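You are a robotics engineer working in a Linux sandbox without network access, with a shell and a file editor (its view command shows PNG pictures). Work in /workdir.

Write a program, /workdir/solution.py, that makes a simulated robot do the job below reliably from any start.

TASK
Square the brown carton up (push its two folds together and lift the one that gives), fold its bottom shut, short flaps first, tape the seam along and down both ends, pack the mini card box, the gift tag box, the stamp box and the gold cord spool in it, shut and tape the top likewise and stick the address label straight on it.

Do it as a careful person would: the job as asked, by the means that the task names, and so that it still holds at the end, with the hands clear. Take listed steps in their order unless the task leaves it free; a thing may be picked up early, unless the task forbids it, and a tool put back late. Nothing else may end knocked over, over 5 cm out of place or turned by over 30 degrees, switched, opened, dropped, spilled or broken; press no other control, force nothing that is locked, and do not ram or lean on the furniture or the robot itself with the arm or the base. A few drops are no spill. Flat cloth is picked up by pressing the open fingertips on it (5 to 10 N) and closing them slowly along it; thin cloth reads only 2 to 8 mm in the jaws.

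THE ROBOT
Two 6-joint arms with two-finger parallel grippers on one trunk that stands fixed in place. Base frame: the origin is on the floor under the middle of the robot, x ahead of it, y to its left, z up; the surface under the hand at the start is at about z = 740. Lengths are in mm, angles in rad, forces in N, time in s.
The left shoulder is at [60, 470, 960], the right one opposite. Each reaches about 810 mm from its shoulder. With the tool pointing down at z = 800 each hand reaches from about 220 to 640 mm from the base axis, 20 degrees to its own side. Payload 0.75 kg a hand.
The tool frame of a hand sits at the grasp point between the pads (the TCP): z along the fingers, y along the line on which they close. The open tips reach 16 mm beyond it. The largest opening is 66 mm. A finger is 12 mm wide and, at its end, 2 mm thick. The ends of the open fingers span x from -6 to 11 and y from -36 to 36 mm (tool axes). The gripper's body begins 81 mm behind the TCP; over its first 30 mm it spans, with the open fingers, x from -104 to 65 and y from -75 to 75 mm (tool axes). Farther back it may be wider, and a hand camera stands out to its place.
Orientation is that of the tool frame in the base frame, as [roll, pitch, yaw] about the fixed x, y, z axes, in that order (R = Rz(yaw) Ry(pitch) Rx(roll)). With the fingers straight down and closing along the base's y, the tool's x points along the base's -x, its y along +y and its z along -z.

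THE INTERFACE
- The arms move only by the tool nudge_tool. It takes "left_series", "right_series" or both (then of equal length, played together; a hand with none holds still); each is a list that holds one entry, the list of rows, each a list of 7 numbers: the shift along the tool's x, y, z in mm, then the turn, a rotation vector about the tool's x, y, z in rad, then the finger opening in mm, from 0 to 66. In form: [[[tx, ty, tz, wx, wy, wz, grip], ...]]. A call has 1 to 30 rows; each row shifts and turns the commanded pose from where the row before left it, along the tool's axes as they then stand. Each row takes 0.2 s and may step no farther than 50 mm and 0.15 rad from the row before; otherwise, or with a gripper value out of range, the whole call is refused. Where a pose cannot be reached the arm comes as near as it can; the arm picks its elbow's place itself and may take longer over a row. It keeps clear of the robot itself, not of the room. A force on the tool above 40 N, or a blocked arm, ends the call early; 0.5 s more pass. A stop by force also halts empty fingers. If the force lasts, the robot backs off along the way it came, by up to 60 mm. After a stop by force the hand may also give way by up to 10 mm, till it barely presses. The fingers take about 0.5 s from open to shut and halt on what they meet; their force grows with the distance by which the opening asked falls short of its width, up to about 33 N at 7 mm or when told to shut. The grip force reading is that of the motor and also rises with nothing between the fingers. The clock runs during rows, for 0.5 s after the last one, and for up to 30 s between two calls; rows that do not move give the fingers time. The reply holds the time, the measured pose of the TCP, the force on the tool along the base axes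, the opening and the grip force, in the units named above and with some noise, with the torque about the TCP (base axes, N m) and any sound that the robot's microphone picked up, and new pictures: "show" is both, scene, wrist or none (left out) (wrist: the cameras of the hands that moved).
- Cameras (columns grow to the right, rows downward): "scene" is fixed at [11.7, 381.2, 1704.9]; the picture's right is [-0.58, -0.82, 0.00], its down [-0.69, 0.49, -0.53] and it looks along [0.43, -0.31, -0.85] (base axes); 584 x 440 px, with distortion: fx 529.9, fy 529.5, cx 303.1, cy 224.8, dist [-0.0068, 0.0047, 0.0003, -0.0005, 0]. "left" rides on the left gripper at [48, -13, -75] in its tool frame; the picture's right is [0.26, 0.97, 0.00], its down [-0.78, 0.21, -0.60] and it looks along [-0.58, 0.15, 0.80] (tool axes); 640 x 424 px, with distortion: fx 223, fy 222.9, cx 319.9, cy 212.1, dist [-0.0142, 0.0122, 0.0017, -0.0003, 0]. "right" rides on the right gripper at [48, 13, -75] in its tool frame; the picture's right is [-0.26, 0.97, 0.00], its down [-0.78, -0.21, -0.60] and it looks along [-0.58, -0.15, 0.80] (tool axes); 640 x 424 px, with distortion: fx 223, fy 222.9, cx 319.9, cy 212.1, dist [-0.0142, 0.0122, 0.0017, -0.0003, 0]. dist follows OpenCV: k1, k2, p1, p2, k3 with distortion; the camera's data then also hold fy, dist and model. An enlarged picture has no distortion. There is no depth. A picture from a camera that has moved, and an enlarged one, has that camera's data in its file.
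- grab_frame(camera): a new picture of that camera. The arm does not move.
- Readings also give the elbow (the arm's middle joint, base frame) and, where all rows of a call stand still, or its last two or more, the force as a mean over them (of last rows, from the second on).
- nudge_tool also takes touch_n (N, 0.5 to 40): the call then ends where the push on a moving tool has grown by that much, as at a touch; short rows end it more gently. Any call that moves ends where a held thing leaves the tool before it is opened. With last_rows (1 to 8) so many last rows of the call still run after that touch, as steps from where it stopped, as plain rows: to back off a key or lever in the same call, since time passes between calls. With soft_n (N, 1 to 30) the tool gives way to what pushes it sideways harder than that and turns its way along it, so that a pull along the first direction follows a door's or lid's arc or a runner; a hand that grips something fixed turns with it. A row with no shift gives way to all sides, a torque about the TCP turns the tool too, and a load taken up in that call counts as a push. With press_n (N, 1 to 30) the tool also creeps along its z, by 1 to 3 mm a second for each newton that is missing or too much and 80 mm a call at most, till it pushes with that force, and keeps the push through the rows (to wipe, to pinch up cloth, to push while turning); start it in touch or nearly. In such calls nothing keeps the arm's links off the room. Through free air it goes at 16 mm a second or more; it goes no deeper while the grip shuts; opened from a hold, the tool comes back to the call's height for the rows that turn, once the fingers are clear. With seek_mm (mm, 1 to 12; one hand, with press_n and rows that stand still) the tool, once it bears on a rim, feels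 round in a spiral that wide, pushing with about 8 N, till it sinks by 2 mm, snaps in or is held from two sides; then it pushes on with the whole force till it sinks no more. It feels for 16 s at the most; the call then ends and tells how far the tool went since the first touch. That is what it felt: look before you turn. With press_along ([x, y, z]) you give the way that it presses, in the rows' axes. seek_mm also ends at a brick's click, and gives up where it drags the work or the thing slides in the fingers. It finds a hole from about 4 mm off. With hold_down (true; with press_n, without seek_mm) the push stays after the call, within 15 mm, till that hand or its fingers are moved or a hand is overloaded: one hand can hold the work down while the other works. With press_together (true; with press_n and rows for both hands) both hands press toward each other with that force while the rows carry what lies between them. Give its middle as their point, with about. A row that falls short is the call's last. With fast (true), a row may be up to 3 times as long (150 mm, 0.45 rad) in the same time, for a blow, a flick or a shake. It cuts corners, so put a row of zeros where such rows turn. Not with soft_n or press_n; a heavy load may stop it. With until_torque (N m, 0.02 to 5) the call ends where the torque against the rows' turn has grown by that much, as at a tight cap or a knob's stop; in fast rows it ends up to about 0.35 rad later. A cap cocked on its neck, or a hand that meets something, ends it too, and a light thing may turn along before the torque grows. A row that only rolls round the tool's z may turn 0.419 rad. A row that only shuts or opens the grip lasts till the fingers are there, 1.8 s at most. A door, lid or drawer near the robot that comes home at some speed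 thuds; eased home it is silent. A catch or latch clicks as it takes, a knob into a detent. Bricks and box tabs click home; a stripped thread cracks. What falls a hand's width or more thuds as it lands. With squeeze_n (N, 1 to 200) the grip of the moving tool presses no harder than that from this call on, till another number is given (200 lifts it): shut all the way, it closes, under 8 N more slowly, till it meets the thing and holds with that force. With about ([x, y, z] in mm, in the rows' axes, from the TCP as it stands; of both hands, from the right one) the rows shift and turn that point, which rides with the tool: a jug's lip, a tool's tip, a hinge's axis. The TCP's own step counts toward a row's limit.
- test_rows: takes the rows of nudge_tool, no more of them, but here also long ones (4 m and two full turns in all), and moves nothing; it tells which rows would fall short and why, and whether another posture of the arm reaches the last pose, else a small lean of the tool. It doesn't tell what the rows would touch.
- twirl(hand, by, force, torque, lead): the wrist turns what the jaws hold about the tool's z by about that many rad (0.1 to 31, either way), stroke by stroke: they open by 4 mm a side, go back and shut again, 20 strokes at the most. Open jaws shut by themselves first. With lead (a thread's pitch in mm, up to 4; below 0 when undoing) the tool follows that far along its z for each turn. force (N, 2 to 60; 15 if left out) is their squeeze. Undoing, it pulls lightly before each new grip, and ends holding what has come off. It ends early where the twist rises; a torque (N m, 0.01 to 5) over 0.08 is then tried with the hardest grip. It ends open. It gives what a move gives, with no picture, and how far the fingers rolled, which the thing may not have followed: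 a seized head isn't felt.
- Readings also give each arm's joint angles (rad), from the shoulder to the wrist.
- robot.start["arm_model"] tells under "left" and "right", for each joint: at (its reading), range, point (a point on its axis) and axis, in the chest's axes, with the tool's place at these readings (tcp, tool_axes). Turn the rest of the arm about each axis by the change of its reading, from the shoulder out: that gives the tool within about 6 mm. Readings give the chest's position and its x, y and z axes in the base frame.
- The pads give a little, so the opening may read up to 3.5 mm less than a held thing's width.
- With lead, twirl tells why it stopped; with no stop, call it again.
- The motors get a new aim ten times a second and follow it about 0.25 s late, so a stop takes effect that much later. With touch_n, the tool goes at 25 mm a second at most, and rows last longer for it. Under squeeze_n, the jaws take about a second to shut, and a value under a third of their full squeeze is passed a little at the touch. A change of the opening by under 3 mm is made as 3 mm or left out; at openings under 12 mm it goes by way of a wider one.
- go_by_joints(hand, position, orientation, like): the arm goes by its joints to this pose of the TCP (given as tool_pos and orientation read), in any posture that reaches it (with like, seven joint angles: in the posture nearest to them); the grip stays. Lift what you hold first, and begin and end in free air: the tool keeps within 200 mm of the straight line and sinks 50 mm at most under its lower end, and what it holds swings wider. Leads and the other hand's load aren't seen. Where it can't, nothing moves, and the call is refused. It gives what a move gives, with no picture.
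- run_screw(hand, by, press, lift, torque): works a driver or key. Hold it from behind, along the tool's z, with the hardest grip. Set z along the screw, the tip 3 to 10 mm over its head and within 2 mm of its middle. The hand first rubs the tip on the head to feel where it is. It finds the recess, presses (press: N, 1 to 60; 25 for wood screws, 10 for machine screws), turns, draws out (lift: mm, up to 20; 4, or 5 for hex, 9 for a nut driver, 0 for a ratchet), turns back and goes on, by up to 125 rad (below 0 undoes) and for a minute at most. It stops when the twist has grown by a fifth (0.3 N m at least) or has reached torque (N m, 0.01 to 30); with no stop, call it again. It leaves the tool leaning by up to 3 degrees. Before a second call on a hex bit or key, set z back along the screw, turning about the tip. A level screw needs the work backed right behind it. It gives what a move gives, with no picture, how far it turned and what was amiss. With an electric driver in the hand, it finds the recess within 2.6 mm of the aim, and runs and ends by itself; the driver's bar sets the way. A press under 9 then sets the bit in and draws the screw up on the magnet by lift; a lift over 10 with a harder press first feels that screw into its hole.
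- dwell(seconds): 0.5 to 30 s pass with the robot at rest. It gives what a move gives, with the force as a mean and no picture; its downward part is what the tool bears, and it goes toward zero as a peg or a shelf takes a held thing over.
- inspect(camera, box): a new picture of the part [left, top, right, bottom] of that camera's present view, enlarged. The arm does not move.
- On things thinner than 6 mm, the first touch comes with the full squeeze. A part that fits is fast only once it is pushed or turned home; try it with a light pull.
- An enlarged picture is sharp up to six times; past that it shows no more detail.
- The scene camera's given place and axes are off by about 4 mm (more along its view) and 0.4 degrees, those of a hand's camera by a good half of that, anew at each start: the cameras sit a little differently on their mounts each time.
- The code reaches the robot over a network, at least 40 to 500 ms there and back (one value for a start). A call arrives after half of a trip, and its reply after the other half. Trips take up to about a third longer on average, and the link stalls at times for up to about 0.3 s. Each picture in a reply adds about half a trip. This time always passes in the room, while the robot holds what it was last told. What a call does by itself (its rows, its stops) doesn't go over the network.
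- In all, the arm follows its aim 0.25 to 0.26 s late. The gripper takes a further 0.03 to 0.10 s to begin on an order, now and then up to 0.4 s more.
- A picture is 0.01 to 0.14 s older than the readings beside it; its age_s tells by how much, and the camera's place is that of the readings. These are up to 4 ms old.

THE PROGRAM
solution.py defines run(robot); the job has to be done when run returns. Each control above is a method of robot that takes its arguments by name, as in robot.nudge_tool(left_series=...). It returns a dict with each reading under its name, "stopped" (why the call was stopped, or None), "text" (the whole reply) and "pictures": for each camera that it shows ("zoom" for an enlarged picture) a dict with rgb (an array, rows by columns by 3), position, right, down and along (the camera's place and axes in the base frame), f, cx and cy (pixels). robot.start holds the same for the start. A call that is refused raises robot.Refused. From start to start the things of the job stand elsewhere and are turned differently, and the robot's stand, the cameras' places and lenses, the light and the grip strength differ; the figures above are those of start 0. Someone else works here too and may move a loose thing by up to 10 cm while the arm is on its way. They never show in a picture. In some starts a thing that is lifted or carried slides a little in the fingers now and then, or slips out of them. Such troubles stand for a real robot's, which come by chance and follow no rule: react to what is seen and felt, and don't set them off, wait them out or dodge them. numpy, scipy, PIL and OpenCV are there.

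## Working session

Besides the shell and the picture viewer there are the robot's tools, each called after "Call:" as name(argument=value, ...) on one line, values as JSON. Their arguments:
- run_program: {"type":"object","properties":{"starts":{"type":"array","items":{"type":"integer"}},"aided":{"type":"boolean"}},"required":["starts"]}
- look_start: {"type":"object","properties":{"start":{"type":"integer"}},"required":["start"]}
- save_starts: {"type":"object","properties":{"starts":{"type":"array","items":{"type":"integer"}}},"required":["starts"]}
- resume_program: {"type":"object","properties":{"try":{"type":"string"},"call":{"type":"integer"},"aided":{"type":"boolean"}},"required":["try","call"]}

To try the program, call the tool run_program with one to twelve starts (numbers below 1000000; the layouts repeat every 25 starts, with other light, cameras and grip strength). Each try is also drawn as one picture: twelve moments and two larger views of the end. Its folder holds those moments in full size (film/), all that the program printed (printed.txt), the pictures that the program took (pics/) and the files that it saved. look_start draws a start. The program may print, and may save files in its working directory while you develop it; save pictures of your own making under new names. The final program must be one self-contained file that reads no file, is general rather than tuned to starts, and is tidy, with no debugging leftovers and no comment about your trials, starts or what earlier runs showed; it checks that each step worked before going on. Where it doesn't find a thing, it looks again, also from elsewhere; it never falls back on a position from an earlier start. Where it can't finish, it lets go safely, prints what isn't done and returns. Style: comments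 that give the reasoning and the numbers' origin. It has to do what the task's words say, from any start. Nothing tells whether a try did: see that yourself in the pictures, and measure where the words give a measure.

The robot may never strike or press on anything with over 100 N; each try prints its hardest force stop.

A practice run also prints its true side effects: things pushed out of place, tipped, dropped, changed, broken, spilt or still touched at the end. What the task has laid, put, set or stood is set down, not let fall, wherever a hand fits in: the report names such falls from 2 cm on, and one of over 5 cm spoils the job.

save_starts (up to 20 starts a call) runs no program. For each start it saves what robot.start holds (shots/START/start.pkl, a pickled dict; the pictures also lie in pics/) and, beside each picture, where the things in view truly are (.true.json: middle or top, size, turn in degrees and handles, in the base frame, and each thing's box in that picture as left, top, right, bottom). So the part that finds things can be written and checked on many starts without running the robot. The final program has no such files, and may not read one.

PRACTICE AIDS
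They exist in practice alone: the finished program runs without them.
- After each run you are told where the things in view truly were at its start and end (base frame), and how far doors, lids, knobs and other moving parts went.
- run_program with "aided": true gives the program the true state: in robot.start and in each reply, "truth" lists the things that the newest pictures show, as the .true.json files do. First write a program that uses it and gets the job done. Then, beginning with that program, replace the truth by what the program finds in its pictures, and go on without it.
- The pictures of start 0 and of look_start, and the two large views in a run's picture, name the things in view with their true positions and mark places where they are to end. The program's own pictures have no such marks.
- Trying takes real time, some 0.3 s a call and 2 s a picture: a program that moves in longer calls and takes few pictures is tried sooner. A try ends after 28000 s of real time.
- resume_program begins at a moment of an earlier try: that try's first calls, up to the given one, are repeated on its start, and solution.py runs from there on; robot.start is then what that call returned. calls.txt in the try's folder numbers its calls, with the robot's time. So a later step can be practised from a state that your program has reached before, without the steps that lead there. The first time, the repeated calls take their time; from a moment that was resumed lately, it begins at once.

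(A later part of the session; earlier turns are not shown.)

```bash
cd /workdir; cat src/c_rig.py; cat src/e_plan.py
```

```text
# ---------------------------------------------------------------------------
# Pictures and motion.
# ---------------------------------------------------------------------------
TABLE = 740.0           # the table's height, the time of a row and the widest opening, as the robot's manual gives them
ROW_S = 0.2
OPEN = 66.0
JOINT_SPEED = 1.2       # rad/s in straight moves; a nearly straight wrist would else whip round
# Fitted to commanded and read joint angles: how far the soft joints give under the arm's own weight and yield to other
# torque (rad per N m), and by how much their friction leaves them behind the command.
JOINT_GIVE = np.array([0.13, 0.13, 0.12, 0.9, 0.7, 2.0]) * DEG
JOINT_YIELD = np.array([0.75, 0.28, 0.25, 0.9, 0.7, 2.5]) * DEG
JOINT_DRAG = np.array([0.27, 0.6, 0.48, 0.12, 0.13, 0.28]) * DEG


def camera_pose(picture):
    u, _, vt = np.linalg.svd(np.column_stack([picture["right"], picture["down"], picture["along"]]))
    return pose(picture["position"], u @ vt)


class View:
    """A picture without distortion, the pose of its camera (x right, y down, z along) and its arm's joint readings."""

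    def __init__(self, picture, T, name, read_q=None):
        self.T, self.name, self.read_q = T, name, read_q
        self.f = float(picture["f"])
        self.centre = np.array([picture["cx"], picture["cy"]]) - 0.5        # counted from the pixels' middles
        self.rgb = np.ascontiguousarray(picture["rgb"])
        if picture.get("dist") is not None:
            K = np.array([[self.f, 0, self.centre[0]], [0, picture["fy"], self.centre[1]], [0, 0, 1]])
            even = K.copy()
            even[1, 1] = self.f
            maps = cv2.initUndistortRectifyMap(K, np.array(picture["dist"], float), None, even,
                                               self.rgb.shape[1::-1], cv2.CV_32FC1)
            self.rgb = cv2.remap(self.rgb, *maps, cv2.INTER_CUBIC, borderMode=cv2.BORDER_REPLICATE)
        self.size = np.array(self.rgb.shape[1::-1])

    @property
    def eye(self):
        return self.T[:3, 3]

    def project(self, P):
        Q = (np.asarray(P, float) - self.eye) @ self.T[:3, :3]
        return self.f * Q[..., :2] / np.maximum(Q[..., 2:], 1.0) + self.centre

    def rays(self, uv):
        xy = (np.asarray(uv, float) - self.centre) / self.f
        d = np.concatenate([xy, np.ones_like(xy[..., :1])], -1) @ self.T[:3, :3].T
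        return d / np.linalg.norm(d, axis=-1, keepdims=True)

    def hit(self, uv, height):
        """Where the rays of these pixels cross a level plane."""
        d = self.rays(uv)
        return self.eye + d * ((height - self.eye[2]) / np.minimum(d[..., 2:], -1e-3))

    def holds(self, uv, margin=2):
        return ((uv >= margin) & (uv <= self.size - 1 - margin)).all(-1)


def sample(image, uv):
    """Values of an image at pixel places of any array shape."""
    flat = np.clip(uv, -9, 9999).astype(np.float32).reshape(-1, 2)
    n = len(flat)
    grid = np.concatenate([flat, np.zeros((512 - n % 512, 2), np.float32)]).reshape(-1, 512, 2)
    values = cv2.remap(image, grid, None, cv2.INTER_LINEAR)
    return values.reshape(-1, *image.shape[2:])[:n].reshape(uv.shape[:-1] + image.shape[2:])


class Arm:
    """What is known of one arm. `aim` is where the tool should truly be, `command` what the robot holds."""

    def __init__(self, name, start):
        self.name = name
        self.stated = Chain(start["arm_model"][name], np.array(start["chest position"]))
        self.chain = copy.copy(self.stated)     # with the shoulder where it truly is
        self.offset = np.zeros(6)       # true minus read joint angles, from the calibration
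        self.mount = np.eye(4)          # the camera's true pose in its stated pose
        self.load = None                # mass (kg) and middle (tool frame) of what the hand holds
        self.carried = None             # balls that cover it
        self.grip = OPEN
        self.read(start)
        self.resume()

    def read(self, reply):
        key = self.name + "_"
        self.read_pose = pose(reply[key + "tool_pos"],
                              Rotation.from_euler("xyz", reply[key + "orientation"]).as_matrix())
        self.read_q = self.chain.angles(reply[key + "joint angles"])
        self.force = np.array(reply[key + "ft_force"])
        self.width = reply[key + "gripper_width"]

    def resume(self):
        """Go on from where the arm stands, as the robot does after a stop."""
        self.aim_q = self.q
        self.command = self.read_pose
        self.drag = np.zeros(6)
        self.bias = np.zeros(6)

    @property
    def q(self):
        return self.read_q + self.offset

    @property
    def now(self):
        return self.chain.forward(self.q)

    @property
    def aim(self):
        return self.chain.forward(self.aim_q)

    @property
    def flipped(self):
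        """Whether the wrist is bent backward."""
        return self.aim_q[4] < 0

    def solve(self, T):
        """Angles for a tool pose, with the wrist bent the way that it is now."""
        return self.chain.inverse(T, flip=self.flipped)

    def leg(self, A, B):
        """Distance, angle and the largest turn of a joint between two tool poses."""
        return (*gap(A, B), np.abs(wrap(self.solve(A) - self.solve(B))).max())

    def order(self, q):
        """The pose to command so that the joints truly come to q, in spite of sag and friction."""
        self.drag = np.clip(self.drag + 4 * (q - self.aim_q), -JOINT_DRAG, JOINT_DRAG)
        self.bias = self.bias * np.exp(-np.abs(q - self.aim_q).max())
        self.aim_q = q
        own = self.chain.weight(q)
        sag = JOINT_GIVE * own + JOINT_YIELD * (self.chain.weight(q, self.load) - own)
        return self.stated.forward(q - self.offset - sag + self.drag + self.bias)

    def pressing(self, T, force, point=(0, 0, 16)):
        """The aim that leaves the tool at T while this point of it pushes with the force (N, base frame)."""
        q = self.solve(T)
        torque = self.chain.jacobian(q).T @ np.r_[force, np.cross(T[:3, :3] @ point, force)] / 1000
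        return self.chain.forward(q + JOINT_YIELD * torque)

    def row(self, q):
        """The next row toward these angles, kept just within the limits of 50 mm and 0.15 rad."""
        step = inv(self.command) @ self.order(q)
        shift, turn = step[:3, 3], rotvec(step[:3, :3])
        cut = min(1.0, 49.0 / (np.linalg.norm(shift) + 1e-9), 0.147 / (np.linalg.norm(turn) + 1e-9))
        shift, turn = np.round(shift * cut, 1), np.round(turn * cut, 3)
        self.command = self.command @ pose(shift, rot(turn))
        return shift.tolist() + turn.tolist() + [float(self.grip)]


class Rig:
    """The robot, moved and seen in true coordinates."""

    def __init__(self, robot):
        self.robot = robot
        self.arms = {h: Arm(h, robot.start) for h in HANDS}
        self.left, self.right = self.arms["left"], self.arms["right"]
        self.lenses = {c: {k: v for k, v in p.items() if k != "rgb"} | {"size": p["rgb"].shape[1::-1]}
                       for c, p in robot.start["pictures"].items()}
        self.scene_pose = camera_pose(self.lenses["scene"])
        self.heard = ""
        for h, arm in self.arms.items():
            arm.camera = inv(arm.read_pose) @ camera_pose(self.lenses[h])

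    def call(self, control, **arguments):
        try:
            reply = getattr(self.robot, control)(**arguments)
        except self.robot.Refused as refusal:
            raise Trouble("the robot refused: %s" % refusal)
        for h, arm in self.arms.items():
            if h + "_tool_pos" in reply:
                arm.read(reply)
        self.heard += " ".join(line for line in reply["text"].split("\n") if "heard:" in line)
        return reply

    def camera(self, name):
        if name == "scene":
            return self.scene_pose
        arm = self.arms[name]
        return arm.now @ arm.camera @ arm.mount

    def look(self, name, points=None, margin=1.15):
        """A picture; with points, enlarged (6 times at most) so that it just shows them."""
        T, lens = self.camera(name), self.lenses[name]
        origin = T, name, self.arms[name].read_q if name in HANDS else None
        if points is not None:
            Q = at(inv(T), points).reshape(-1, 3)
            uv = lens["f"] * Q[:, :2] / np.maximum(Q[:, 2:], 1.0) + [lens["cx"], lens["cy"]]
            size = np.array(lens["size"], float)
            low, high = np.clip(uv.min(0), 0, size), np.clip(uv.max(0), 0, size)
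            half = size / 2 * np.clip(((high - low) / size).max() * margin, 1 / 6, 1)
            if half[0] < 0.45 * size[0]:
                middle = np.clip((low + high) / 2, half, size - half)
                box = np.round(np.r_[middle - half, middle + half]).astype(int).tolist()
                return View(self.call("inspect", camera=name, box=box)["pictures"]["zoom"], *origin)
        return View(self.call("grab_frame", camera=name)["pictures"][name], *origin)

    def play(self, joints, **options):
        """Run the arms through these true joint angles, one row each. Tells whether all rows ran."""
        count = len(next(iter(joints.values())))
        for first in range(0, count, 30):
            series = {h + "_series": [[self.arms[h].row(q) for q in qs[first:first + 30]]] for h, qs in joints.items()}
            reply = self.call("nudge_tool", **series, **options)
            if reply["stopped"] or "out of reach" in reply["text"]:
                print("A move ended early: %s." % (reply["stopped"] or "out of reach"))
                self.anchor()
                return False
        return True

    def move(self, speed=150.0, spin=0.6, rest=0, squeeze=None, **paths):
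        """Straight moves through the given poses; both hands pass their poses at the same moments."""
        paths = {h: [self.arms[h].aim] + (list(p) if isinstance(p, list) else [p]) for h, p in paths.items()}
        legs = max(len(p) for p in paths.values())
        paths = {h: p + p[-1:] * (legs - len(p)) for h, p in paths.items()}
        steps = np.max([[self.arms[h].leg(a, b) for a, b in zip(p, p[1:])] for h, p in paths.items()], 0)
        clock = np.r_[0, np.cumsum(np.maximum((steps / [speed, spin, JOINT_SPEED]).max(1), 1e-3))]
        # Every corner of a long leg gets a row of its own; short legs are run through.
        marks = [0.0]
        for a, b in zip(clock, clock[1:]):
            if b - marks[-1] > 0.6 * ROW_S or b == clock[-1]:
                rows = max(1, int(np.ceil((b - marks[-1]) / ROW_S - 0.05)))
                marks += np.linspace(marks[-1], b, rows + 1)[1:].tolist()
        joints = {}
        for h, path in paths.items():
            chain, q, joints[h] = self.arms[h].chain, self.arms[h].aim_q, []
            for t in marks[1:] + marks[-1:] * rest:
                k = min(np.searchsorted(clock, t - 1e-9) - 1, legs - 2)
                q = chain.inverse(blend(path[k], path[k + 1], (t - clock[k]) / (clock[k + 1] - clock[k])), q)
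                joints[h].append(q)
        return self.play(joints, **({} if squeeze is None else {"squeeze_n": squeeze}))

    def rows_of(self, rest=0, pace=0.45, **ways):
        """Postures, one a row, that take the arms through these true joint angles and end together."""
        joints = {}
        for h, way in ways.items():
            arm, joints[h] = self.arms[h], []
            for a, b in zip([arm.aim_q] + way, way):
                poses = [arm.chain.forward(k) for k in np.linspace(a, b, 9)]
                far, turn = np.array([gap(*pair) for pair in zip(poses, poses[1:])]).max(0) * 8
                count = max(np.abs(b - a).max() / (2 * pace * ROW_S), far / (100 * pace), turn / (0.3 * pace))
                joints[h] += list(np.linspace(a, b, int(count) + 3)[1:])
        count = max(len(qs) for qs in joints.values()) + 1 + rest
        return {h: qs + qs[-1:] * (count - len(qs)) for h, qs in joints.items()}

    def jump(self, hand, q):
        """Let the robot plan the way to these true joint angles; this may change the wrist posture."""
        arm = self.arms[hand]
        arm.bias = np.zeros(6)
        T = arm.order(q)
        try:
            reply = self.call("go_by_joints", hand=hand, position=T[:3, 3].tolist(),
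                              orientation=Rotation.from_matrix(T[:3, :3]).as_euler("xyz").tolist(),
                              like=arm.chain.reading(q - arm.offset))
        except Trouble as refusal:
            reply = {"stopped": str(refusal)}
        if reply["stopped"]:
            print("A move ended early: %s." % reply["stopped"])
            arm.resume()
            return False
        arm.command = T
        arm.aim_q = arm.chain.inverse(arm.aim, arm.q)
        return True

    def anchor(self, rise=0.0):
        """Fix the commanded pose by a move to it. Rows count from it, but a stop changes it and no reading tells it."""
        for arm in self.arms.values():
            arm.resume()
        for h, arm in self.arms.items():
            self.jump(h, arm.q - [0, rise, 0, 0, 0, 0])

    def settle(self, *hands, tolerance=1.2, tries=3):
        """In free air, trim the commands till the tools stand at their aims."""
        for _ in range(tries):
            late = [arm for h, arm in self.arms.items()
                    if h in hands and gap(arm.now, arm.aim) @ np.array([1, 100]) > tolerance + 0.5]
            if not late:
                return
            for arm in late:
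                error = arm.aim_q - arm.q
                error[np.abs(error) < 0.0012] = 0
                arm.bias = arm.bias + 0.8 * error
                arm.drag = np.where(error == 0, arm.drag, np.sign(error) * JOINT_DRAG)
            if not self.play({arm.name: [arm.aim_q] * 3 for arm in late}):
                raise Trouble("a hand is blocked")

    def fingers(self, squeeze=None, rows=4, **widths):
        """Open or shut the jaws; they take up to 4 rows for it, and 6 under a set squeeze."""
        for h, width in widths.items():
            self.arms[h].grip = width
        self.play({h: [self.arms[h].aim_q] * rows for h in widths},
                  **({} if squeeze is None else {"squeeze_n": squeeze}))


# ---------------------------------------------------------------------------
# Keeping clear. An arm is covered by balls, everything else by boxes (pose, half size).
# ---------------------------------------------------------------------------
TIP = 16.0      # the fingertips reach this far beyond the TCP


def tip_pose(point, R):
    """Tool pose that has the middle of its fingertips at this point."""
    return pose(np.asarray(point, float) - TIP * R[:, 2], R)


def box(T, low, high):
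    """The box between two corners given in the frame T."""
    low, high = np.array(low, float), np.array(high, float)
    return T @ pose((low + high) / 2), np.abs(high - low) / 2


def cylinder(T, radius, low, high):
    """As box, round the z axis of T; its half size has only two numbers."""
    return T @ pose((low + high) / 2 * Z), np.array([radius, (high - low) / 2])


def placed(T, solids):
    return [(T @ F, half) for F, half in solids]


def box_corners(boxes):
    signs = np.array([[i, j, k] for i in (-1, 1) for j in (-1, 1) for k in (-1, 1)])
    return np.concatenate([at(T, signs * half) for T, half in boxes])


def hand_balls(width, side):
    """Rows of x, y, z, radius (tool frame) and the clearance wanted, which is least near the fingertips."""
    balls = [(2, j * width / 2, TIP - 3, 6, -12) for j in (-1, 1)]      # the tips themselves are meant to touch
    for back in (9, 16, 25, 36, 50, 66, 82):
        # Seen in the hand cameras: a finger widens and thickens by 0.39 mm for each mm behind its tip.
        wide, thick = min(4 + 0.39 * back, 28), min(2 + 0.39 * back, 26)
        balls += [(i * (wide - thick / 2), j * (width + thick) / 2, TIP - back, thick / 2, 0.12 * (back - 9))
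                  for i in (-1, 0, 1) for j in (-1, 1)]
    balls += [(x, y, -86, 14, 10) for x in (-8, 8) for y in (-62, -40, -14, 14, 40, 62)]               # rail
    balls += [(x, y, -78, 5, 10) for x in (-16, 16) for y in (-71, 71)]
    balls += [(56, -13 * side, -81, 15, 10), (35, -13 * side, -95, 14, 10)]                            # camera
    balls += [(x, y, z, 20, 10) for x in (-50, -74, -98) for y in (-9, 9) for z in (-108, -132)]       # bracket
    balls += [(0, 0, -120, 28, 12), (0, 0, -160, 38, 12), (0, 0, -200, 44, 12)]                        # wrist
    return np.array(balls, float)


def arm_balls(arm, Q, width=None, laden=True):
    """Middles (postures x balls x 3), radii and wanted clearances of an arm and of what it carries."""
    chain, Q = arm.chain, np.atleast_2d(Q)
    hand = hand_balls(arm.grip if width is None else width, chain.side)
    if laden and arm.carried is not None:
        hand = np.vstack([hand, arm.carried])
    upper = Rotation.from_euler("ZY", np.c_[Q[:, 0], Q[:, 1] + chain.crook]).as_matrix()
    fore = Rotation.from_euler("ZY", np.c_[Q[:, 0], Q[:, 1] + Q[:, 2]]).as_matrix()
    R = fore @ Rotation.from_euler("ZYZ", Q[:, 3:]).as_matrix()
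    elbow = chain.shoulder + chain.upper * upper[:, :, 2]
    wrist = elbow + chain.fore * fore[:, :, 2]
    share = np.linspace(0, 0.84, 6)[None, :, None]
    middles = np.concatenate([wrist[:, None] + (hand[:, :3] + chain.hand * Z) @ R.transpose(0, 2, 1),
                              elbow[:, None] + share * (wrist - elbow)[:, None]], 1)
    return middles, np.r_[hand[:, 3], [42.0] * 6], np.r_[hand[:, 4], [15.0] * 6]


class Obstacles:
    """Boxes, and the balls of the other arm as arm_balls gives them for one posture."""

    def __init__(self, boxes, other=None):
        self.frames = np.array([inv(T)[:3] for T, _ in boxes])
        self.halves = np.array([half for _, half in boxes])
        self.other = other

    def beside(self, other):
        both = copy.copy(self)
        both.other = other
        return both

    def distance(self, P):
        """From each point to the nearest obstacle; below zero inside one."""
        local = (P @ self.frames[:, :, :3].reshape(-1, 3).T).reshape(P.shape[:-1] + (-1, 3)) + self.frames[:, :, 3]
        beyond = np.abs(local) - self.halves
        d = (np.linalg.norm(np.maximum(beyond, 0), axis=-1) + np.minimum(beyond.max(-1), 0)).min(-1)
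        if self.other is not None:
            middles, radii, _ = self.other
            apart = cdist(P.reshape(-1, 3), middles[0]) - radii - 12     # the robot keeps a margin to itself
            d = np.minimum(d, apart.min(-1).reshape(d.shape))
        return d

    def crowding(self, balls):
        """For each posture, by how much (mm) the arm comes nearer than it should."""
        middles, radii, wanted = balls
        return (radii + wanted - self.distance(middles)).max(-1)


def leans(z, spread, step=10):
    """Directions up to `spread` degrees from z, each with a cost that is 1 at 30 degrees."""
    R = axes(z, x=[0.3, 0.1, 1])
    return [((tilt / 30) ** 2, R @ rz(a) @ ry(tilt * DEG) @ Z) for tilt in np.arange(0, spread + 1, step)
            for a in np.linspace(0, 2 * np.pi, max(1, round(360 * np.sin(tilt * DEG) / step)), endpoint=False)]


def stances(z, spread, closing=None, step=10):
    """Tool rotations that lean from z, with costs; they close as nearly as can be along `closing`, or any way."""
    if closing is not None:
        return [(cost, axes(d, y=s * np.asarray(closing))) for cost, d in leans(z, spread, step) for s in (1, -1)]
    return [(cost, axes(d, x=[0.3, 0.1, 1]) @ rz(a * DEG)) for cost, d in leans(z, spread, step)
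            for a in range(0, 360, 30)]


def gripping(normal):
    """Tool rotations, with costs, in which the pads touch a face, and not just the slippery fingers: those that lean
    mainly about the line on which they close."""
    R = axes(-normal, x=[0.3, 0.1, 1])
    return [((lean / 30) ** 2 + abs(cant) / 10, R @ rz(a * DEG) @ rx(cant * DEG) @ ry(lean * DEG))
            for a in range(0, 360, 15) for lean in range(-30, 31, 10) for cant in (-5, 0, 5)]


def strain(arm, q):
    """Cost of a posture near a joint stop, near the stretched arm or with the wrist straight."""
    chain = arm.chain
    room = min(chain.room(q), chain.room(q - arm.offset), abs(q[4]) - 8 * DEG) / DEG
    spare = (chain.upper + chain.fore) * (1 - np.cos((q[2] - chain.crook) / 2))       # mm of reach that are left
    return 100.0 if room < 4 or spare < 12 else max(0.0, 18 - room, (32 - spare) * 0.8) ** 2 / 150


def within_reach(arm, T, shift):
    """The pose T, moved by as much of this shift as the arm can follow."""
    shares = (s for s in (1, 0.85, 0.7, 0.55, 0.4) if strain(arm, arm.solve(shifted(T, s * shift))) < 50)
    return shifted(T, shift * next(shares, 0.2))


def choose(arm, options, path, scenes, width=None, limit=12.0, steady=True):
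    """The best of the options (cost, choice): path(choice) gives tool poses, each to keep clear of its scene.

    Returns the cost and the choice; 3 mm of missing clearance cost as much as a lean of 30 degrees, and the joints'
    travel breaks ties. On a steady path no joint may swing round between two poses.
    """
    best, chosen, known = limit, None, {}

    def rate(k, T):
        key = (k, T.round(3).tobytes())      # many options share their first or their last pose
        if key not in known:
            q = arm.solve(T)
            cost = strain(arm, q)
            if cost < best:
                scene = scenes if isinstance(scenes, Obstacles) else scenes[k]
                cost += max(0.0, scene.crowding(arm_balls(arm, q, width))[0]) / 3
            known[key] = cost, q
        return known[key]

    for cost, choice in sorted(options, key=lambda option: option[0]):
        if cost >= best:
            break
        poses, worst, Q = path(choice), 0.0, {}
        for k in [0, len(poses) - 1] + list(range(1, len(poses) - 1)):
            extra, Q[k] = rate(k, poses[k])
            worst = max(worst, extra)
            if cost + worst >= best:
                break
        else:
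            steps = np.abs(np.diff([Q[k] for k in sorted(Q)], axis=0))
            cost += worst + 0.03 * np.abs(Q[0] - arm.aim_q).sum() + 0.1 * steps.sum()
            if cost < best and not (steady and (steps > 1.2).any()):
                best, chosen = cost, choice
    return best, chosen


def choose_both(arms, tasks, width=None, limit=12.0):
    """As choose, for two arms that move together, with options, path and scenes by hand. Each has first pick once."""
    best, chosen = 2 * limit, None
    for first, second in (HANDS, HANDS[::-1]):
        cost, choice = choose(arms[first], *tasks[first], width, min(limit, best))
        if choice is None:
            break
        options, path, scenes = tasks[second]
        shared = [scene.beside(arm_balls(arms[first], arms[first].solve(T), width))
                  for scene, T in zip(scenes, tasks[first][1](choice))]
        more, other = choose(arms[second], options, path, shared, width, min(limit, best - cost))
        if other is not None:
            best, chosen = cost + more, {first: choice, second: other}
    return best, chosen


def route(arm, goal, scene):
    """Postures through which the arm gets to the goal. Each of its balls keeps 15 mm more than wanted (20 mm at least),
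    except near the ends, where it may be as close as it is there."""
    start = arm.aim_q
    ends, radii, wanted = arm_balls(arm, [start, goal])
    spare = scene.distance(ends) - radii - 2

    def free(a, b):
        middles = arm_balls(arm, np.linspace(a, b, int(np.abs(a - b).max() / 0.035) + 3))[0]
        needed = (spare + 0.06 * np.linalg.norm(middles[:, None] - ends, axis=-1)).min(1)
        return bool((scene.distance(middles) - radii >= np.minimum(np.maximum(wanted + 15, 20), needed)).all())

    def length(*postures):
        return sum(np.linalg.norm((a - b) * [1, 1, 1, 0.4, 0.4, 0.3]) for a, b in zip(postures, postures[1:]))

    if free(start, goal):
        return [goal]
    dice = np.random.default_rng(0)
    for scatter in (0.25, 0.5):
        # Ways round lie mostly above the straight way, where shoulder and elbow are drawn up.
        stops = start + dice.uniform(-0.1, 1.1, (120, 1)) * (goal - start)
        stops += scatter * dice.normal([0, -0.7, -0.4, 0, 0, 0], 1, (120, 6))
        stops = sorted((q for q in stops if arm.chain.room(q) > 0.1 and q[4] * np.sign(goal[4]) > 0.25),
                       key=lambda q: length(start, q, goal))
        outs, ins = [], []
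        for q in stops:
            out, home = free(start, q), free(q, goal)
            if out and home:
                return [q, goal]
            outs += [q] * out
            ins += [q] * home
        for a, b in sorted(((a, b) for a in outs for b in ins), key=lambda pair: length(start, *pair, goal))[:60]:
            if free(a, b):
                return [a, b, goal]
    raise Trouble("the %s arm finds no free way" % arm.name)
```

```bash
cd /workdir; grep -n "" runs/114_start274/calls.txt | sed -n 432,466p | cut -c1-260; ls runs/114_start274 | head -50; tail -60 runs/114_start274/log.txt | cut -c1-200
```

```text
432:432 754.0 s nudge_tool
433:433 758.0 s nudge_tool
434:434 758.1 s inspect
435:435 758.2 s grab_frame
436:436 758.4 s inspect
437:437 759.9 s nudge_tool
438:438 761.1 s nudge_tool
439:439 762.7 s nudge_tool
440:440 763.9 s nudge_tool
441:441 765.3 s nudge_tool
442:442 767.3 s nudge_tool
443:443 768.3 s nudge_tool
444:444 769.5 s nudge_tool
445:445 772.9 s nudge_tool
446:446 775.1 s nudge_tool
447:447 780.4 s nudge_tool
448:448 783.0 s nudge_tool
449:449 787.8 s nudge_tool
450:450 789.2 s nudge_tool
451:451 790.2 s nudge_tool
452:452 793.4 s nudge_tool
453:453 797.9 s go_by_joints
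454:454 801.7 s nudge_tool
455:455 803.7 s nudge_tool
456:456 803.8 s inspect
457:457 804.0 s inspect
458:458 804.2 s inspect
459:459 804.8 s inspect
460:460 805.0 s grab_frame
461:461 805.2 s inspect
462:462 836.4 s nudge_tool
463:463 837.6 s nudge_tool
464:464 837.7 s inspect
465:465 837.9 s inspect
466:466 838.1 s inspect
calls.txt
ck_000.pkl
ck_061.pkl
ck_100.pkl
ck_115.pkl
ck_151.pkl
ck_184.pkl
ck_206.pkl
ck_228.pkl
ck_268.pkl
ck_364.pkl
film
film.png
log.txt
pics
printed.txt
see_034.pkl
see_039.pkl
see_044.pkl
see_048.pkl
see_052.pkl
see_056.pkl
see_061.pkl
see_065.pkl
see_074.pkl
see_079.pkl
see_094.pkl
see_100.pkl
see_105.pkl
see_115.pkl
see_119.pkl
see_129.pkl
see_134.pkl
see_146.pkl
see_151.pkl
see_155.pkl
see_166.pkl
see_171.pkl
see_184.pkl
see_188.pkl
see_206.pkl
see_210.pkl
see_228.pkl
see_232.pkl
see_243.pkl
see_247.pkl
see_259.pkl
see_268.pkl
see_272.pkl
see_276.pkl
   pick look left 0.00 (112,46,0)
   pick look right 0.00 (-112,46,0)
   fit -133.99 0.06
   seek 0
   strip 99.04 76.39
   seek 0.40
carton [577] K[384 10 870] hd -42 up[0 1 57] skew 88 F0[90,90,90,90] err 380 TRUE K[349 212 824] hd -127 up[0 57 0] skew 88 F0[90,90,90,90] F1[0,0,1,?]
   pick look left 0.07 (147,46,0)
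   pick look right 0.07 (-147,46,0)
   fit -120.43 0.08
   seek 0.27
   strip 105.20 72.46
   strip 95.33 72.38
   seek 0.40
carton [585] K[384 10 870] hd -42 up[0 1 57] skew 88 F0[90,90,90,90] err 380 TRUE K[349 212 824] hd -127 up[0 57 0] skew 88 F0[90,90,90,90] F1[0,0,1,?]
   pick look left 0.13 (87,46,0)
   pick look right 0.13 (-87,46,0)
   fit -76.96 0.11
   seek 0
   strip 51.40 60.07
   seek 0.34
carton [593] K[384 10 870] hd -42 up[0 1 57] skew 88 F0[90,90,90,90] err 380 TRUE K[349 212 824] hd -127 up[0 57 0] skew 88 F0[90,90,90,90] F1[0,0,1,?]
Trouble: the cameras do not find the carton.
   ['recover', 'see_carton']
   seek 0
   strip 55.24 65.73
   strip 68.22 59.15
   seek 0.35
carton [597] K[384 10 870] hd -42 up[0 1 57] skew 88 F0[90,90,90,90] err 380 TRUE K[349 212 824] hd -127 up[0 57 0] skew 88 F0[90,90,90,90] F1[0,0,1,?]
   pick look left 0.06 (112,46,0)
   pick look right 0.06 (-112,46,0)
   fit -132.94 0.07
   seek 0
   strip 102.69 78.72
   seek 0.41
carton [605] K[384 10 870] hd -42 up[0 1 57] skew 88 F0[90,90,90,90] err 380 TRUE K[349 212 824] hd -127 up[0 57 0] skew 88 F0[90,90,90,90] F1[0,0,1,?]
   pick look left 0.00 (112,46,0)
   pick look right 0.00 (-112,46,0)
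   fit -135.95 0.07
   seek 0
   strip 97.15 79.38
   seek 0.41
carton [613] K[384 10 870] hd -42 up[0 1 57] skew 88 F0[90,90,90,90] err 380 TRUE K[349 212 824] hd -127 up[0 57 0] skew 88 F0[90,90,90,90] F1[0,0,1,?]
   pick look left 0.07 (147,46,0)
   pick look right 0.07 (-147,46,0)
   fit -115.71 0.09
   seek 0.26
   strip 98.77 76.75
   strip 105.99 72.79
   seek 0.40
carton [621] K[384 10 870] hd -42 up[0 1 57] skew 88 F0[90,90,90,90] err 380 TRUE K[349 212 824] hd -127 up[0 57 0] skew 88 F0[90,90,90,90] F1[0,0,1,?]
   pick look left 0.13 (87,46,0)
   pick look right 0.13 (-87,46,0)
   fit -79.07 0.12
   seek 0
   seek 0.33
carton [629] K[384 10 870] hd -42 up[0 1 57] skew 88 F0[90,90,90,90] err 380 TRUE K[349 212 824] hd -127 up[0 57 0] skew 88 F0[90,90,90,90] F1[0,0,1,?]
Trouble: the cameras do not find the carton.
   ['recover', 'see_carton']
Not done: fold and tape the bottom, pack the mini card box, pack the gift tag box, pack the stamp box, pack the gold cord spool, shut and tape the top, stick the label on.
```

```bash
cd /workdir; grep -n "" runs/114_start274/log.txt | awk -F: '$1>0' | grep -n "seal\|lay\|Trouble\|thud\|held gun\|carton \[4[0-6]\|carton \[3\|pick" | sed -n 20,120p | cut -c1-220; ls runs/114_start274/film; cat src/x_dev.py
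```

```text
62:62:Trouble: a move did not run through.
66:66:   pick look left 0.10 (112,46,0)
67:67:   pick look right 0.08 (-112,46,0)
76:76:   pick look left 0.06 (112,46,0)
77:77:   pick look right 0.01 (-112,46,0)
83:83:   pick look left 0.05 (112,46,0)
84:84:   pick look right 0.08 (-112,46,0)
93:93:   pick look left 0.06 (112,46,0)
94:94:   pick look right 0.11 (-112,46,0)
102:102:   pick look left 0.10 (112,46,0)
103:103:   pick look right 0.06 (-112,46,0)
112:112:   pick look left 0.00 (112,46,0)
113:113:   pick look right 0.07 (-112,46,0)
120:120:   pick look left 0.07 (112,46,0)
121:121:   pick look right 0.06 (-112,46,0)
124:124:== 268 seal 
125:125:   pick look right 0.05 (-165,62,0)
131:131:   pick take up the tape gun right 3.50 (-5,7,45,-15)
135:135:   pick take up the tape gun right 3.42 (-10,4,60,-15)
137:137:   pick take up the tape gun right 3.42 (-10,4,60,-15)
141:141:   held gun 0.85 [ 1.5 -1.6 -0.1 -0.9  3.4 -0.3]
143:143:   held gun 0.83 [-0.6  0.2 -0.2  0.3 -0.2 -0.1]
145:145:   lay (125.30,-42) [105.   1. -35.]
147:147:   lay (125.30,-42) [ 84.   0. -17.]
149:149:   lay (125.30,-5) [80.  0. 17.]
150:150:   held gun 0.77 [ 7.8 -0.  -0.6  0.2  1.3  0.9]
152:152:   lay (96,11.80) [98. -2. 11.]
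154:154:   lay (88,11.80) [100.  -1.   9.]
156:156:   lay (20,11.80) [29. -1.  9.]
157:157:   held gun 0.88 [ 0.3 -0.2 -1.1  0.3  0.1 -1.5]
159:159:   pick hold the carton left 0.23 z[-0.26 -0.56 -0.79] y[-0.12  0.83 -0.54]
160:160:   lay (26,11.80) [28.  2. 10.]
162:162:   lay (-40,11.80) [-35.  -2.  10.]
164:164:   lay (-110,11.80) [-109.   -1.    7.]
165:165:   held gun 0.83 [-0.6  0.9  0.9  0.1 -0.8  1.2]
167:167:   lay (-125.30,-25) [-110.    0.  -14.]
169:169:   lay (-125.30,-25) [-94.   1.   7.]
170:170:   lay (-125.30,-43) [-94.   1.  -1.]
171:171:Trouble: the tape did not run off in one piece.
172:172:   ['seal', 'tape', 'lay']
178:178:carton [352] K[401 3 870] hd -35 up[0 0 57] skew 88 F0[90,90,90,90] err 6
180:180:   pick look left 0.11 (112,46,0)
181:181:   pick look right 0.05 (-112,46,0)
184:184:carton [364] K[384 14 870] hd -42 up[0 0 57] skew 88 F0[90,90,90,90] err 10
185:185:== 364 seal 
186:186:   pick look right 0.05 (-165,62,0)
191:191:carton [382] K[383 9 870] hd -42 up[0 1 57] skew 88 F0[90,90,90,90] err 12 TRUE K[378 12 871] hd -42 up[0 0 57] skew 88 F0[92,90,90,90] F1[?,?,0,9]
192:192:   pick take up the tape gun right 3.52 (-5,7,45,-15)
196:196:   pick take up the tape gun right 3.44 (-10,4,60,-15)
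198:198:   pick take up the tape gun right 3.42 (-10,4,60,-15)
202:202:   held gun 0.85 [-0.4 -1.3 -2.1 -0.8  1.7 -0.2]
204:204:   held gun 0.84 [-0.2 -0.2  0.1  0.   0.1  0.1]
206:206:   lay (125.30,-42) [104.  -0. -32.]
208:208:   lay (125.30,-42) [ 83.   0. -17.]
210:210:   lay (125.30,-5) [81. -0. 19.]
211:211:   held gun 0.83 [ 7.2  0.2 -1.   0.2  1.3  0.6]
213:213:   lay (96,11.80) [98. -0. 13.]
215:215:   lay (88,11.80) [98.  1.  9.]
217:217:   lay (20,11.80) [29. -3.  8.]
218:218:   held gun 0.86 [ 2.  -0.3 -0.8  0.3  0.  -2.3]
220:220:   pick hold the carton left 0.23 z[-0.36 -0.65 -0.67] y[ 0.01  0.71 -0.7 ]
221:221:   lay (26,11.80) [29.  1.  9.]
223:223:   lay (-40,11.80) [-33.   2.   9.]
225:225:   lay (-110,11.80) [-113.   -2.    4.]
226:226:   held gun 0.84 [-1.9  1.   1.2  0.3 -0.5  1.4]
228:228:   lay (-125.30,-25) [-111.   -0.  -15.]
230:230:   lay (-125.30,-25) [-96.  -0.   8.]
231:231:   lay (-125.30,-43) [-93.   1.  -2.]
233:233:   pick look left 0.10 (112,46,0)
234:234:   pick look right 0.27 (-68,30,0)
235:235:   [call 455] heard: thud
241:241:carton [461] K[384 10 870] hd -42 up[0 1 57] skew 88 F0[90,90,90,90] err 380 TRUE K[349 212 824] hd -127 up[0 57 0] skew 88 F0[90,90,90,90] F1[0,0,?,?]
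242:242:   pick look left 0.00 (112,46,0)
243:243:   pick look right 0.16 (-68,30,0)
250:250:carton [469] K[384 10 870] hd -42 up[0 1 57] skew 88 F0[90,90,90,90] err 380 TRUE K[349 212 824] hd -127 up[0 57 0] skew 88 F0[90,90,90,?] F1[0,0,?,?]
251:251:   pick look left 0.07 (147,46,0)
252:252:   pick look right 0.06 (-93,30,0)
259:259:   pick look left 0.13 (87,46,0)
260:260:   pick look right 1.37 (-53,30,-40)
266:266:Trouble: the cameras do not find the carton.
267:267:   ['seal', 'see_carton']
273:273:   pick look left 0.06 (112,46,0)
274:274:   pick look right 0.13 (-112,46,0)
280:280:   pick look left 0.00 (112,46,0)
281:281:   pick look right 0.00 (-112,46,0)
287:287:   pick look left 0.07 (147,46,0)
288:288:   pick look right 0.07 (-147,46,0)
295:295:   pick look left 0.13 (87,46,0)
296:296:   pick look right 0.13 (-87,46,0)
302:302:Trouble: the cameras do not find the carton.
307:307:   pick look left 0.06 (112,46,0)
308:308:   pick look right 0.06 (-112,46,0)
314:314:   pick look left 0.00 (112,46,0)
315:315:   pick look right 0.00 (-112,46,0)
322:322:   pick look left 0.07 (147,46,0)
323:323:   pick look right 0.07 (-147,46,0)
330:330:   pick look left 0.13 (87,46,0)
331:331:   pick look right 0.13 (-87,46,0)
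337:337:Trouble: the cameras do not find the carton.
342:342:   pick look left 0.06 (112,46,0)
343:343:   pick look right 0.06 (-112,46,0)
00_0s.png
01_45s.png
02_86s.png
03_147s.png
04_226s.png
05_313s.png
06_497s.png
07_687s.png
08_941s.png
09_1143s.png
10_1350s.png
11_1593s.png

import re, pickle, os, sys, json, traceback, time as _time
np.set_printoptions(linewidth=200, suppress=True, precision=2)
_dbg = []
def DEBUG(d): _dbg.append(d)
class Spy:
    """Counts calls and keeps the newest truth."""
    def __init__(self, robot, n=0):
        self._r, self.n, self.start, self.Refused, self.truth, self.log = robot, n, robot.start, robot.Refused, {}, []
        self.since = {}; self._take(robot.start)
    def _take(self, r):
        self.last = r
        if 'time_s' in r: self.t = r['time_s']
        if r.get('pictures'):
            self.fresh = {t['name']: t for t in r.get('truth') or []}
            self.truth.update(self.fresh); self.since.update(self.fresh)
        else: self.since = {}
    def __getattr__(self, name):
        f = getattr(self._r, name)
        def g(**kw):
            r = f(**kw); self.n += 1; self._take(r)
            extra = [l for l in r['text'].split('\n') if not re.fullmatch(r'stops so far: \d+, the hardest at \d+ N', l) and not l.startswith(('left_', 'right_', 'time_s', 'chest', 'left joints', 'right joints'))]
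            if name == 'nudge_tool' and extra: print('   [call %d] %s' % (self.n, ' | '.join(extra)[:300]))
            return r
        return g
def dump(obj):
    if isinstance(obj, (Rig, Arm, Chain, View)) or type(obj).__name__ in ('Job', 'Carton', 'Gun'):
        return ('#obj', type(obj).__name__, {k: dump(v) for k, v in obj.__dict__.items() if k not in ('robot', 'left', 'right') and not callable(v)})
    if type(obj).__name__ == 'Held': return ('#held', obj.arm.name) + tuple(obj[1:])
    if isinstance(obj, dict): return {k: dump(v) for k, v in obj.items()}
    if isinstance(obj, (list, tuple)): return type(obj)(dump(v) for v in obj)
    return obj
def undump(d):
    if isinstance(d, tuple) and len(d) == 3 and isinstance(d[0], str) and d[0] == '#obj':
        o = object.__new__(globals()[d[1]]); o.__dict__.update(undump(d[2]))
        if d[1] == 'Job' and getattr(o, 'held', None): o.held = Held(o.rig.arms[o.held[1]], *o.held[2:])
        if d[1] == 'Carton': o.__dict__.setdefault('taped', (False, bool(o.folds[1, 1] > 1)))
        if d[1] == 'Job': o.__dict__.setdefault('strips', [0, 0]); o.__dict__.setdefault('gun_home', None)
        if d[1] == 'Rig': o.left, o.right = o.arms['left'], o.arms['right']
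        return o
    if isinstance(d, dict): return {k: undump(v) for k, v in d.items()}
    if isinstance(d, (list, tuple)): return type(d)(undump(v) for v in d)
    return d

def checkpoint(job, name):
    """Save the state so that a later run can resume here."""
    n = job.rig.robot.n
    pickle.dump(dump(dict(job=job, n=n, truth=job.rig.robot.truth)), open('ck_%s.pkl' % name, 'wb'))
    print('== checkpoint %s at call %d, t=%.1f' % (name, n, job.rig.robot.t))
def restore_any(robot, options):
    def miss(o):
        run, name = o; d = undump(pickle.load(open('/workdir/runs/%s/%s.pkl' % (run, ('ck_%03d' if os.path.exists('/workdir/runs/%s/ck_%03d.pkl' % (run, name)) else 'see_%03d') % name), 'rb')))
        return sum(np.abs(a.read_q - a.chain.angles(robot.start[h + '_joint angles'])).sum() for h, a in d['job'].rig.arms.items())
    return restore(robot, *min(options, key=miss))
def restore(robot, run, name):
    d = undump(pickle.load(open('/workdir/runs/%s/%s.pkl' % (run, ('ck_%03d' if os.path.exists('/workdir/runs/%s/ck_%03d.pkl' % (run, name)) else 'see_%03d') % name), 'rb'))); d.setdefault('n', name)
    job = d['job']; job.rig.robot = Spy(robot, d['n']); job.rig.robot.truth = d['truth'] | job.rig.robot.truth
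    for h, a in job.rig.arms.items():
        was = a.read_q; a.read(robot.start)
        if np.abs(was - a.read_q).max() > 0.01: print('!! resume mismatch', h, was, a.read_q)
    return job
def keep(name, obj): pickle.dump(dump(obj), open(name + '.pkl', 'wb'))
def tell(rig, label='', look=True):
    """Print the carton's true state."""
    if look: rig.look('scene')
    T = rig.robot.fresh; s = label + ' [%d]' % rig.robot.n
    if 'brown carton' in T: c = T['brown carton']; s += ' C %s yaw %s tilt %s' % (c['centre'], c['yaw'], c['tilt'])
    if 'brown carton inside' in T: s += ' in %s' % T['brown carton inside']['top']
    for n, t in sorted(T.items()):
        if 'now' in t and abs(t['now']) > 0.5 and n not in ('brown carton back wall',): s += ' %s=%d' % (''.join(w[0] if w not in ('back',) else 'K' for w in n.split()[2:]), t['now'])
    for h, a in rig.arms.items(): s += ' |%s d%s F%s w%.0f' % (h[0], np.round(a.now[:3, 3] - a.aim[:3, 3]), np.round(a.force), a.width)
    print(s)
def gun_truth(rig):
    t = rig.robot.fresh.get('red tape gun'); return t and {k: t[k] for k in ('centre', 'yaw', 'tilt', 'handles') if k in t}

import builtins
def print(*a, **k):
    if os.path.basename(sys.argv[0]).startswith('robot_link') or 'robot_link' in str(sys.modules.get('__main__')):
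        with open('log.txt', 'a') as f: builtins.print(*a, **k, file=f)
        if not str(a[0] if a else '').startswith(('Trouble', 'Not done', 'The ')): return
    builtins.print(*a, **k)
```

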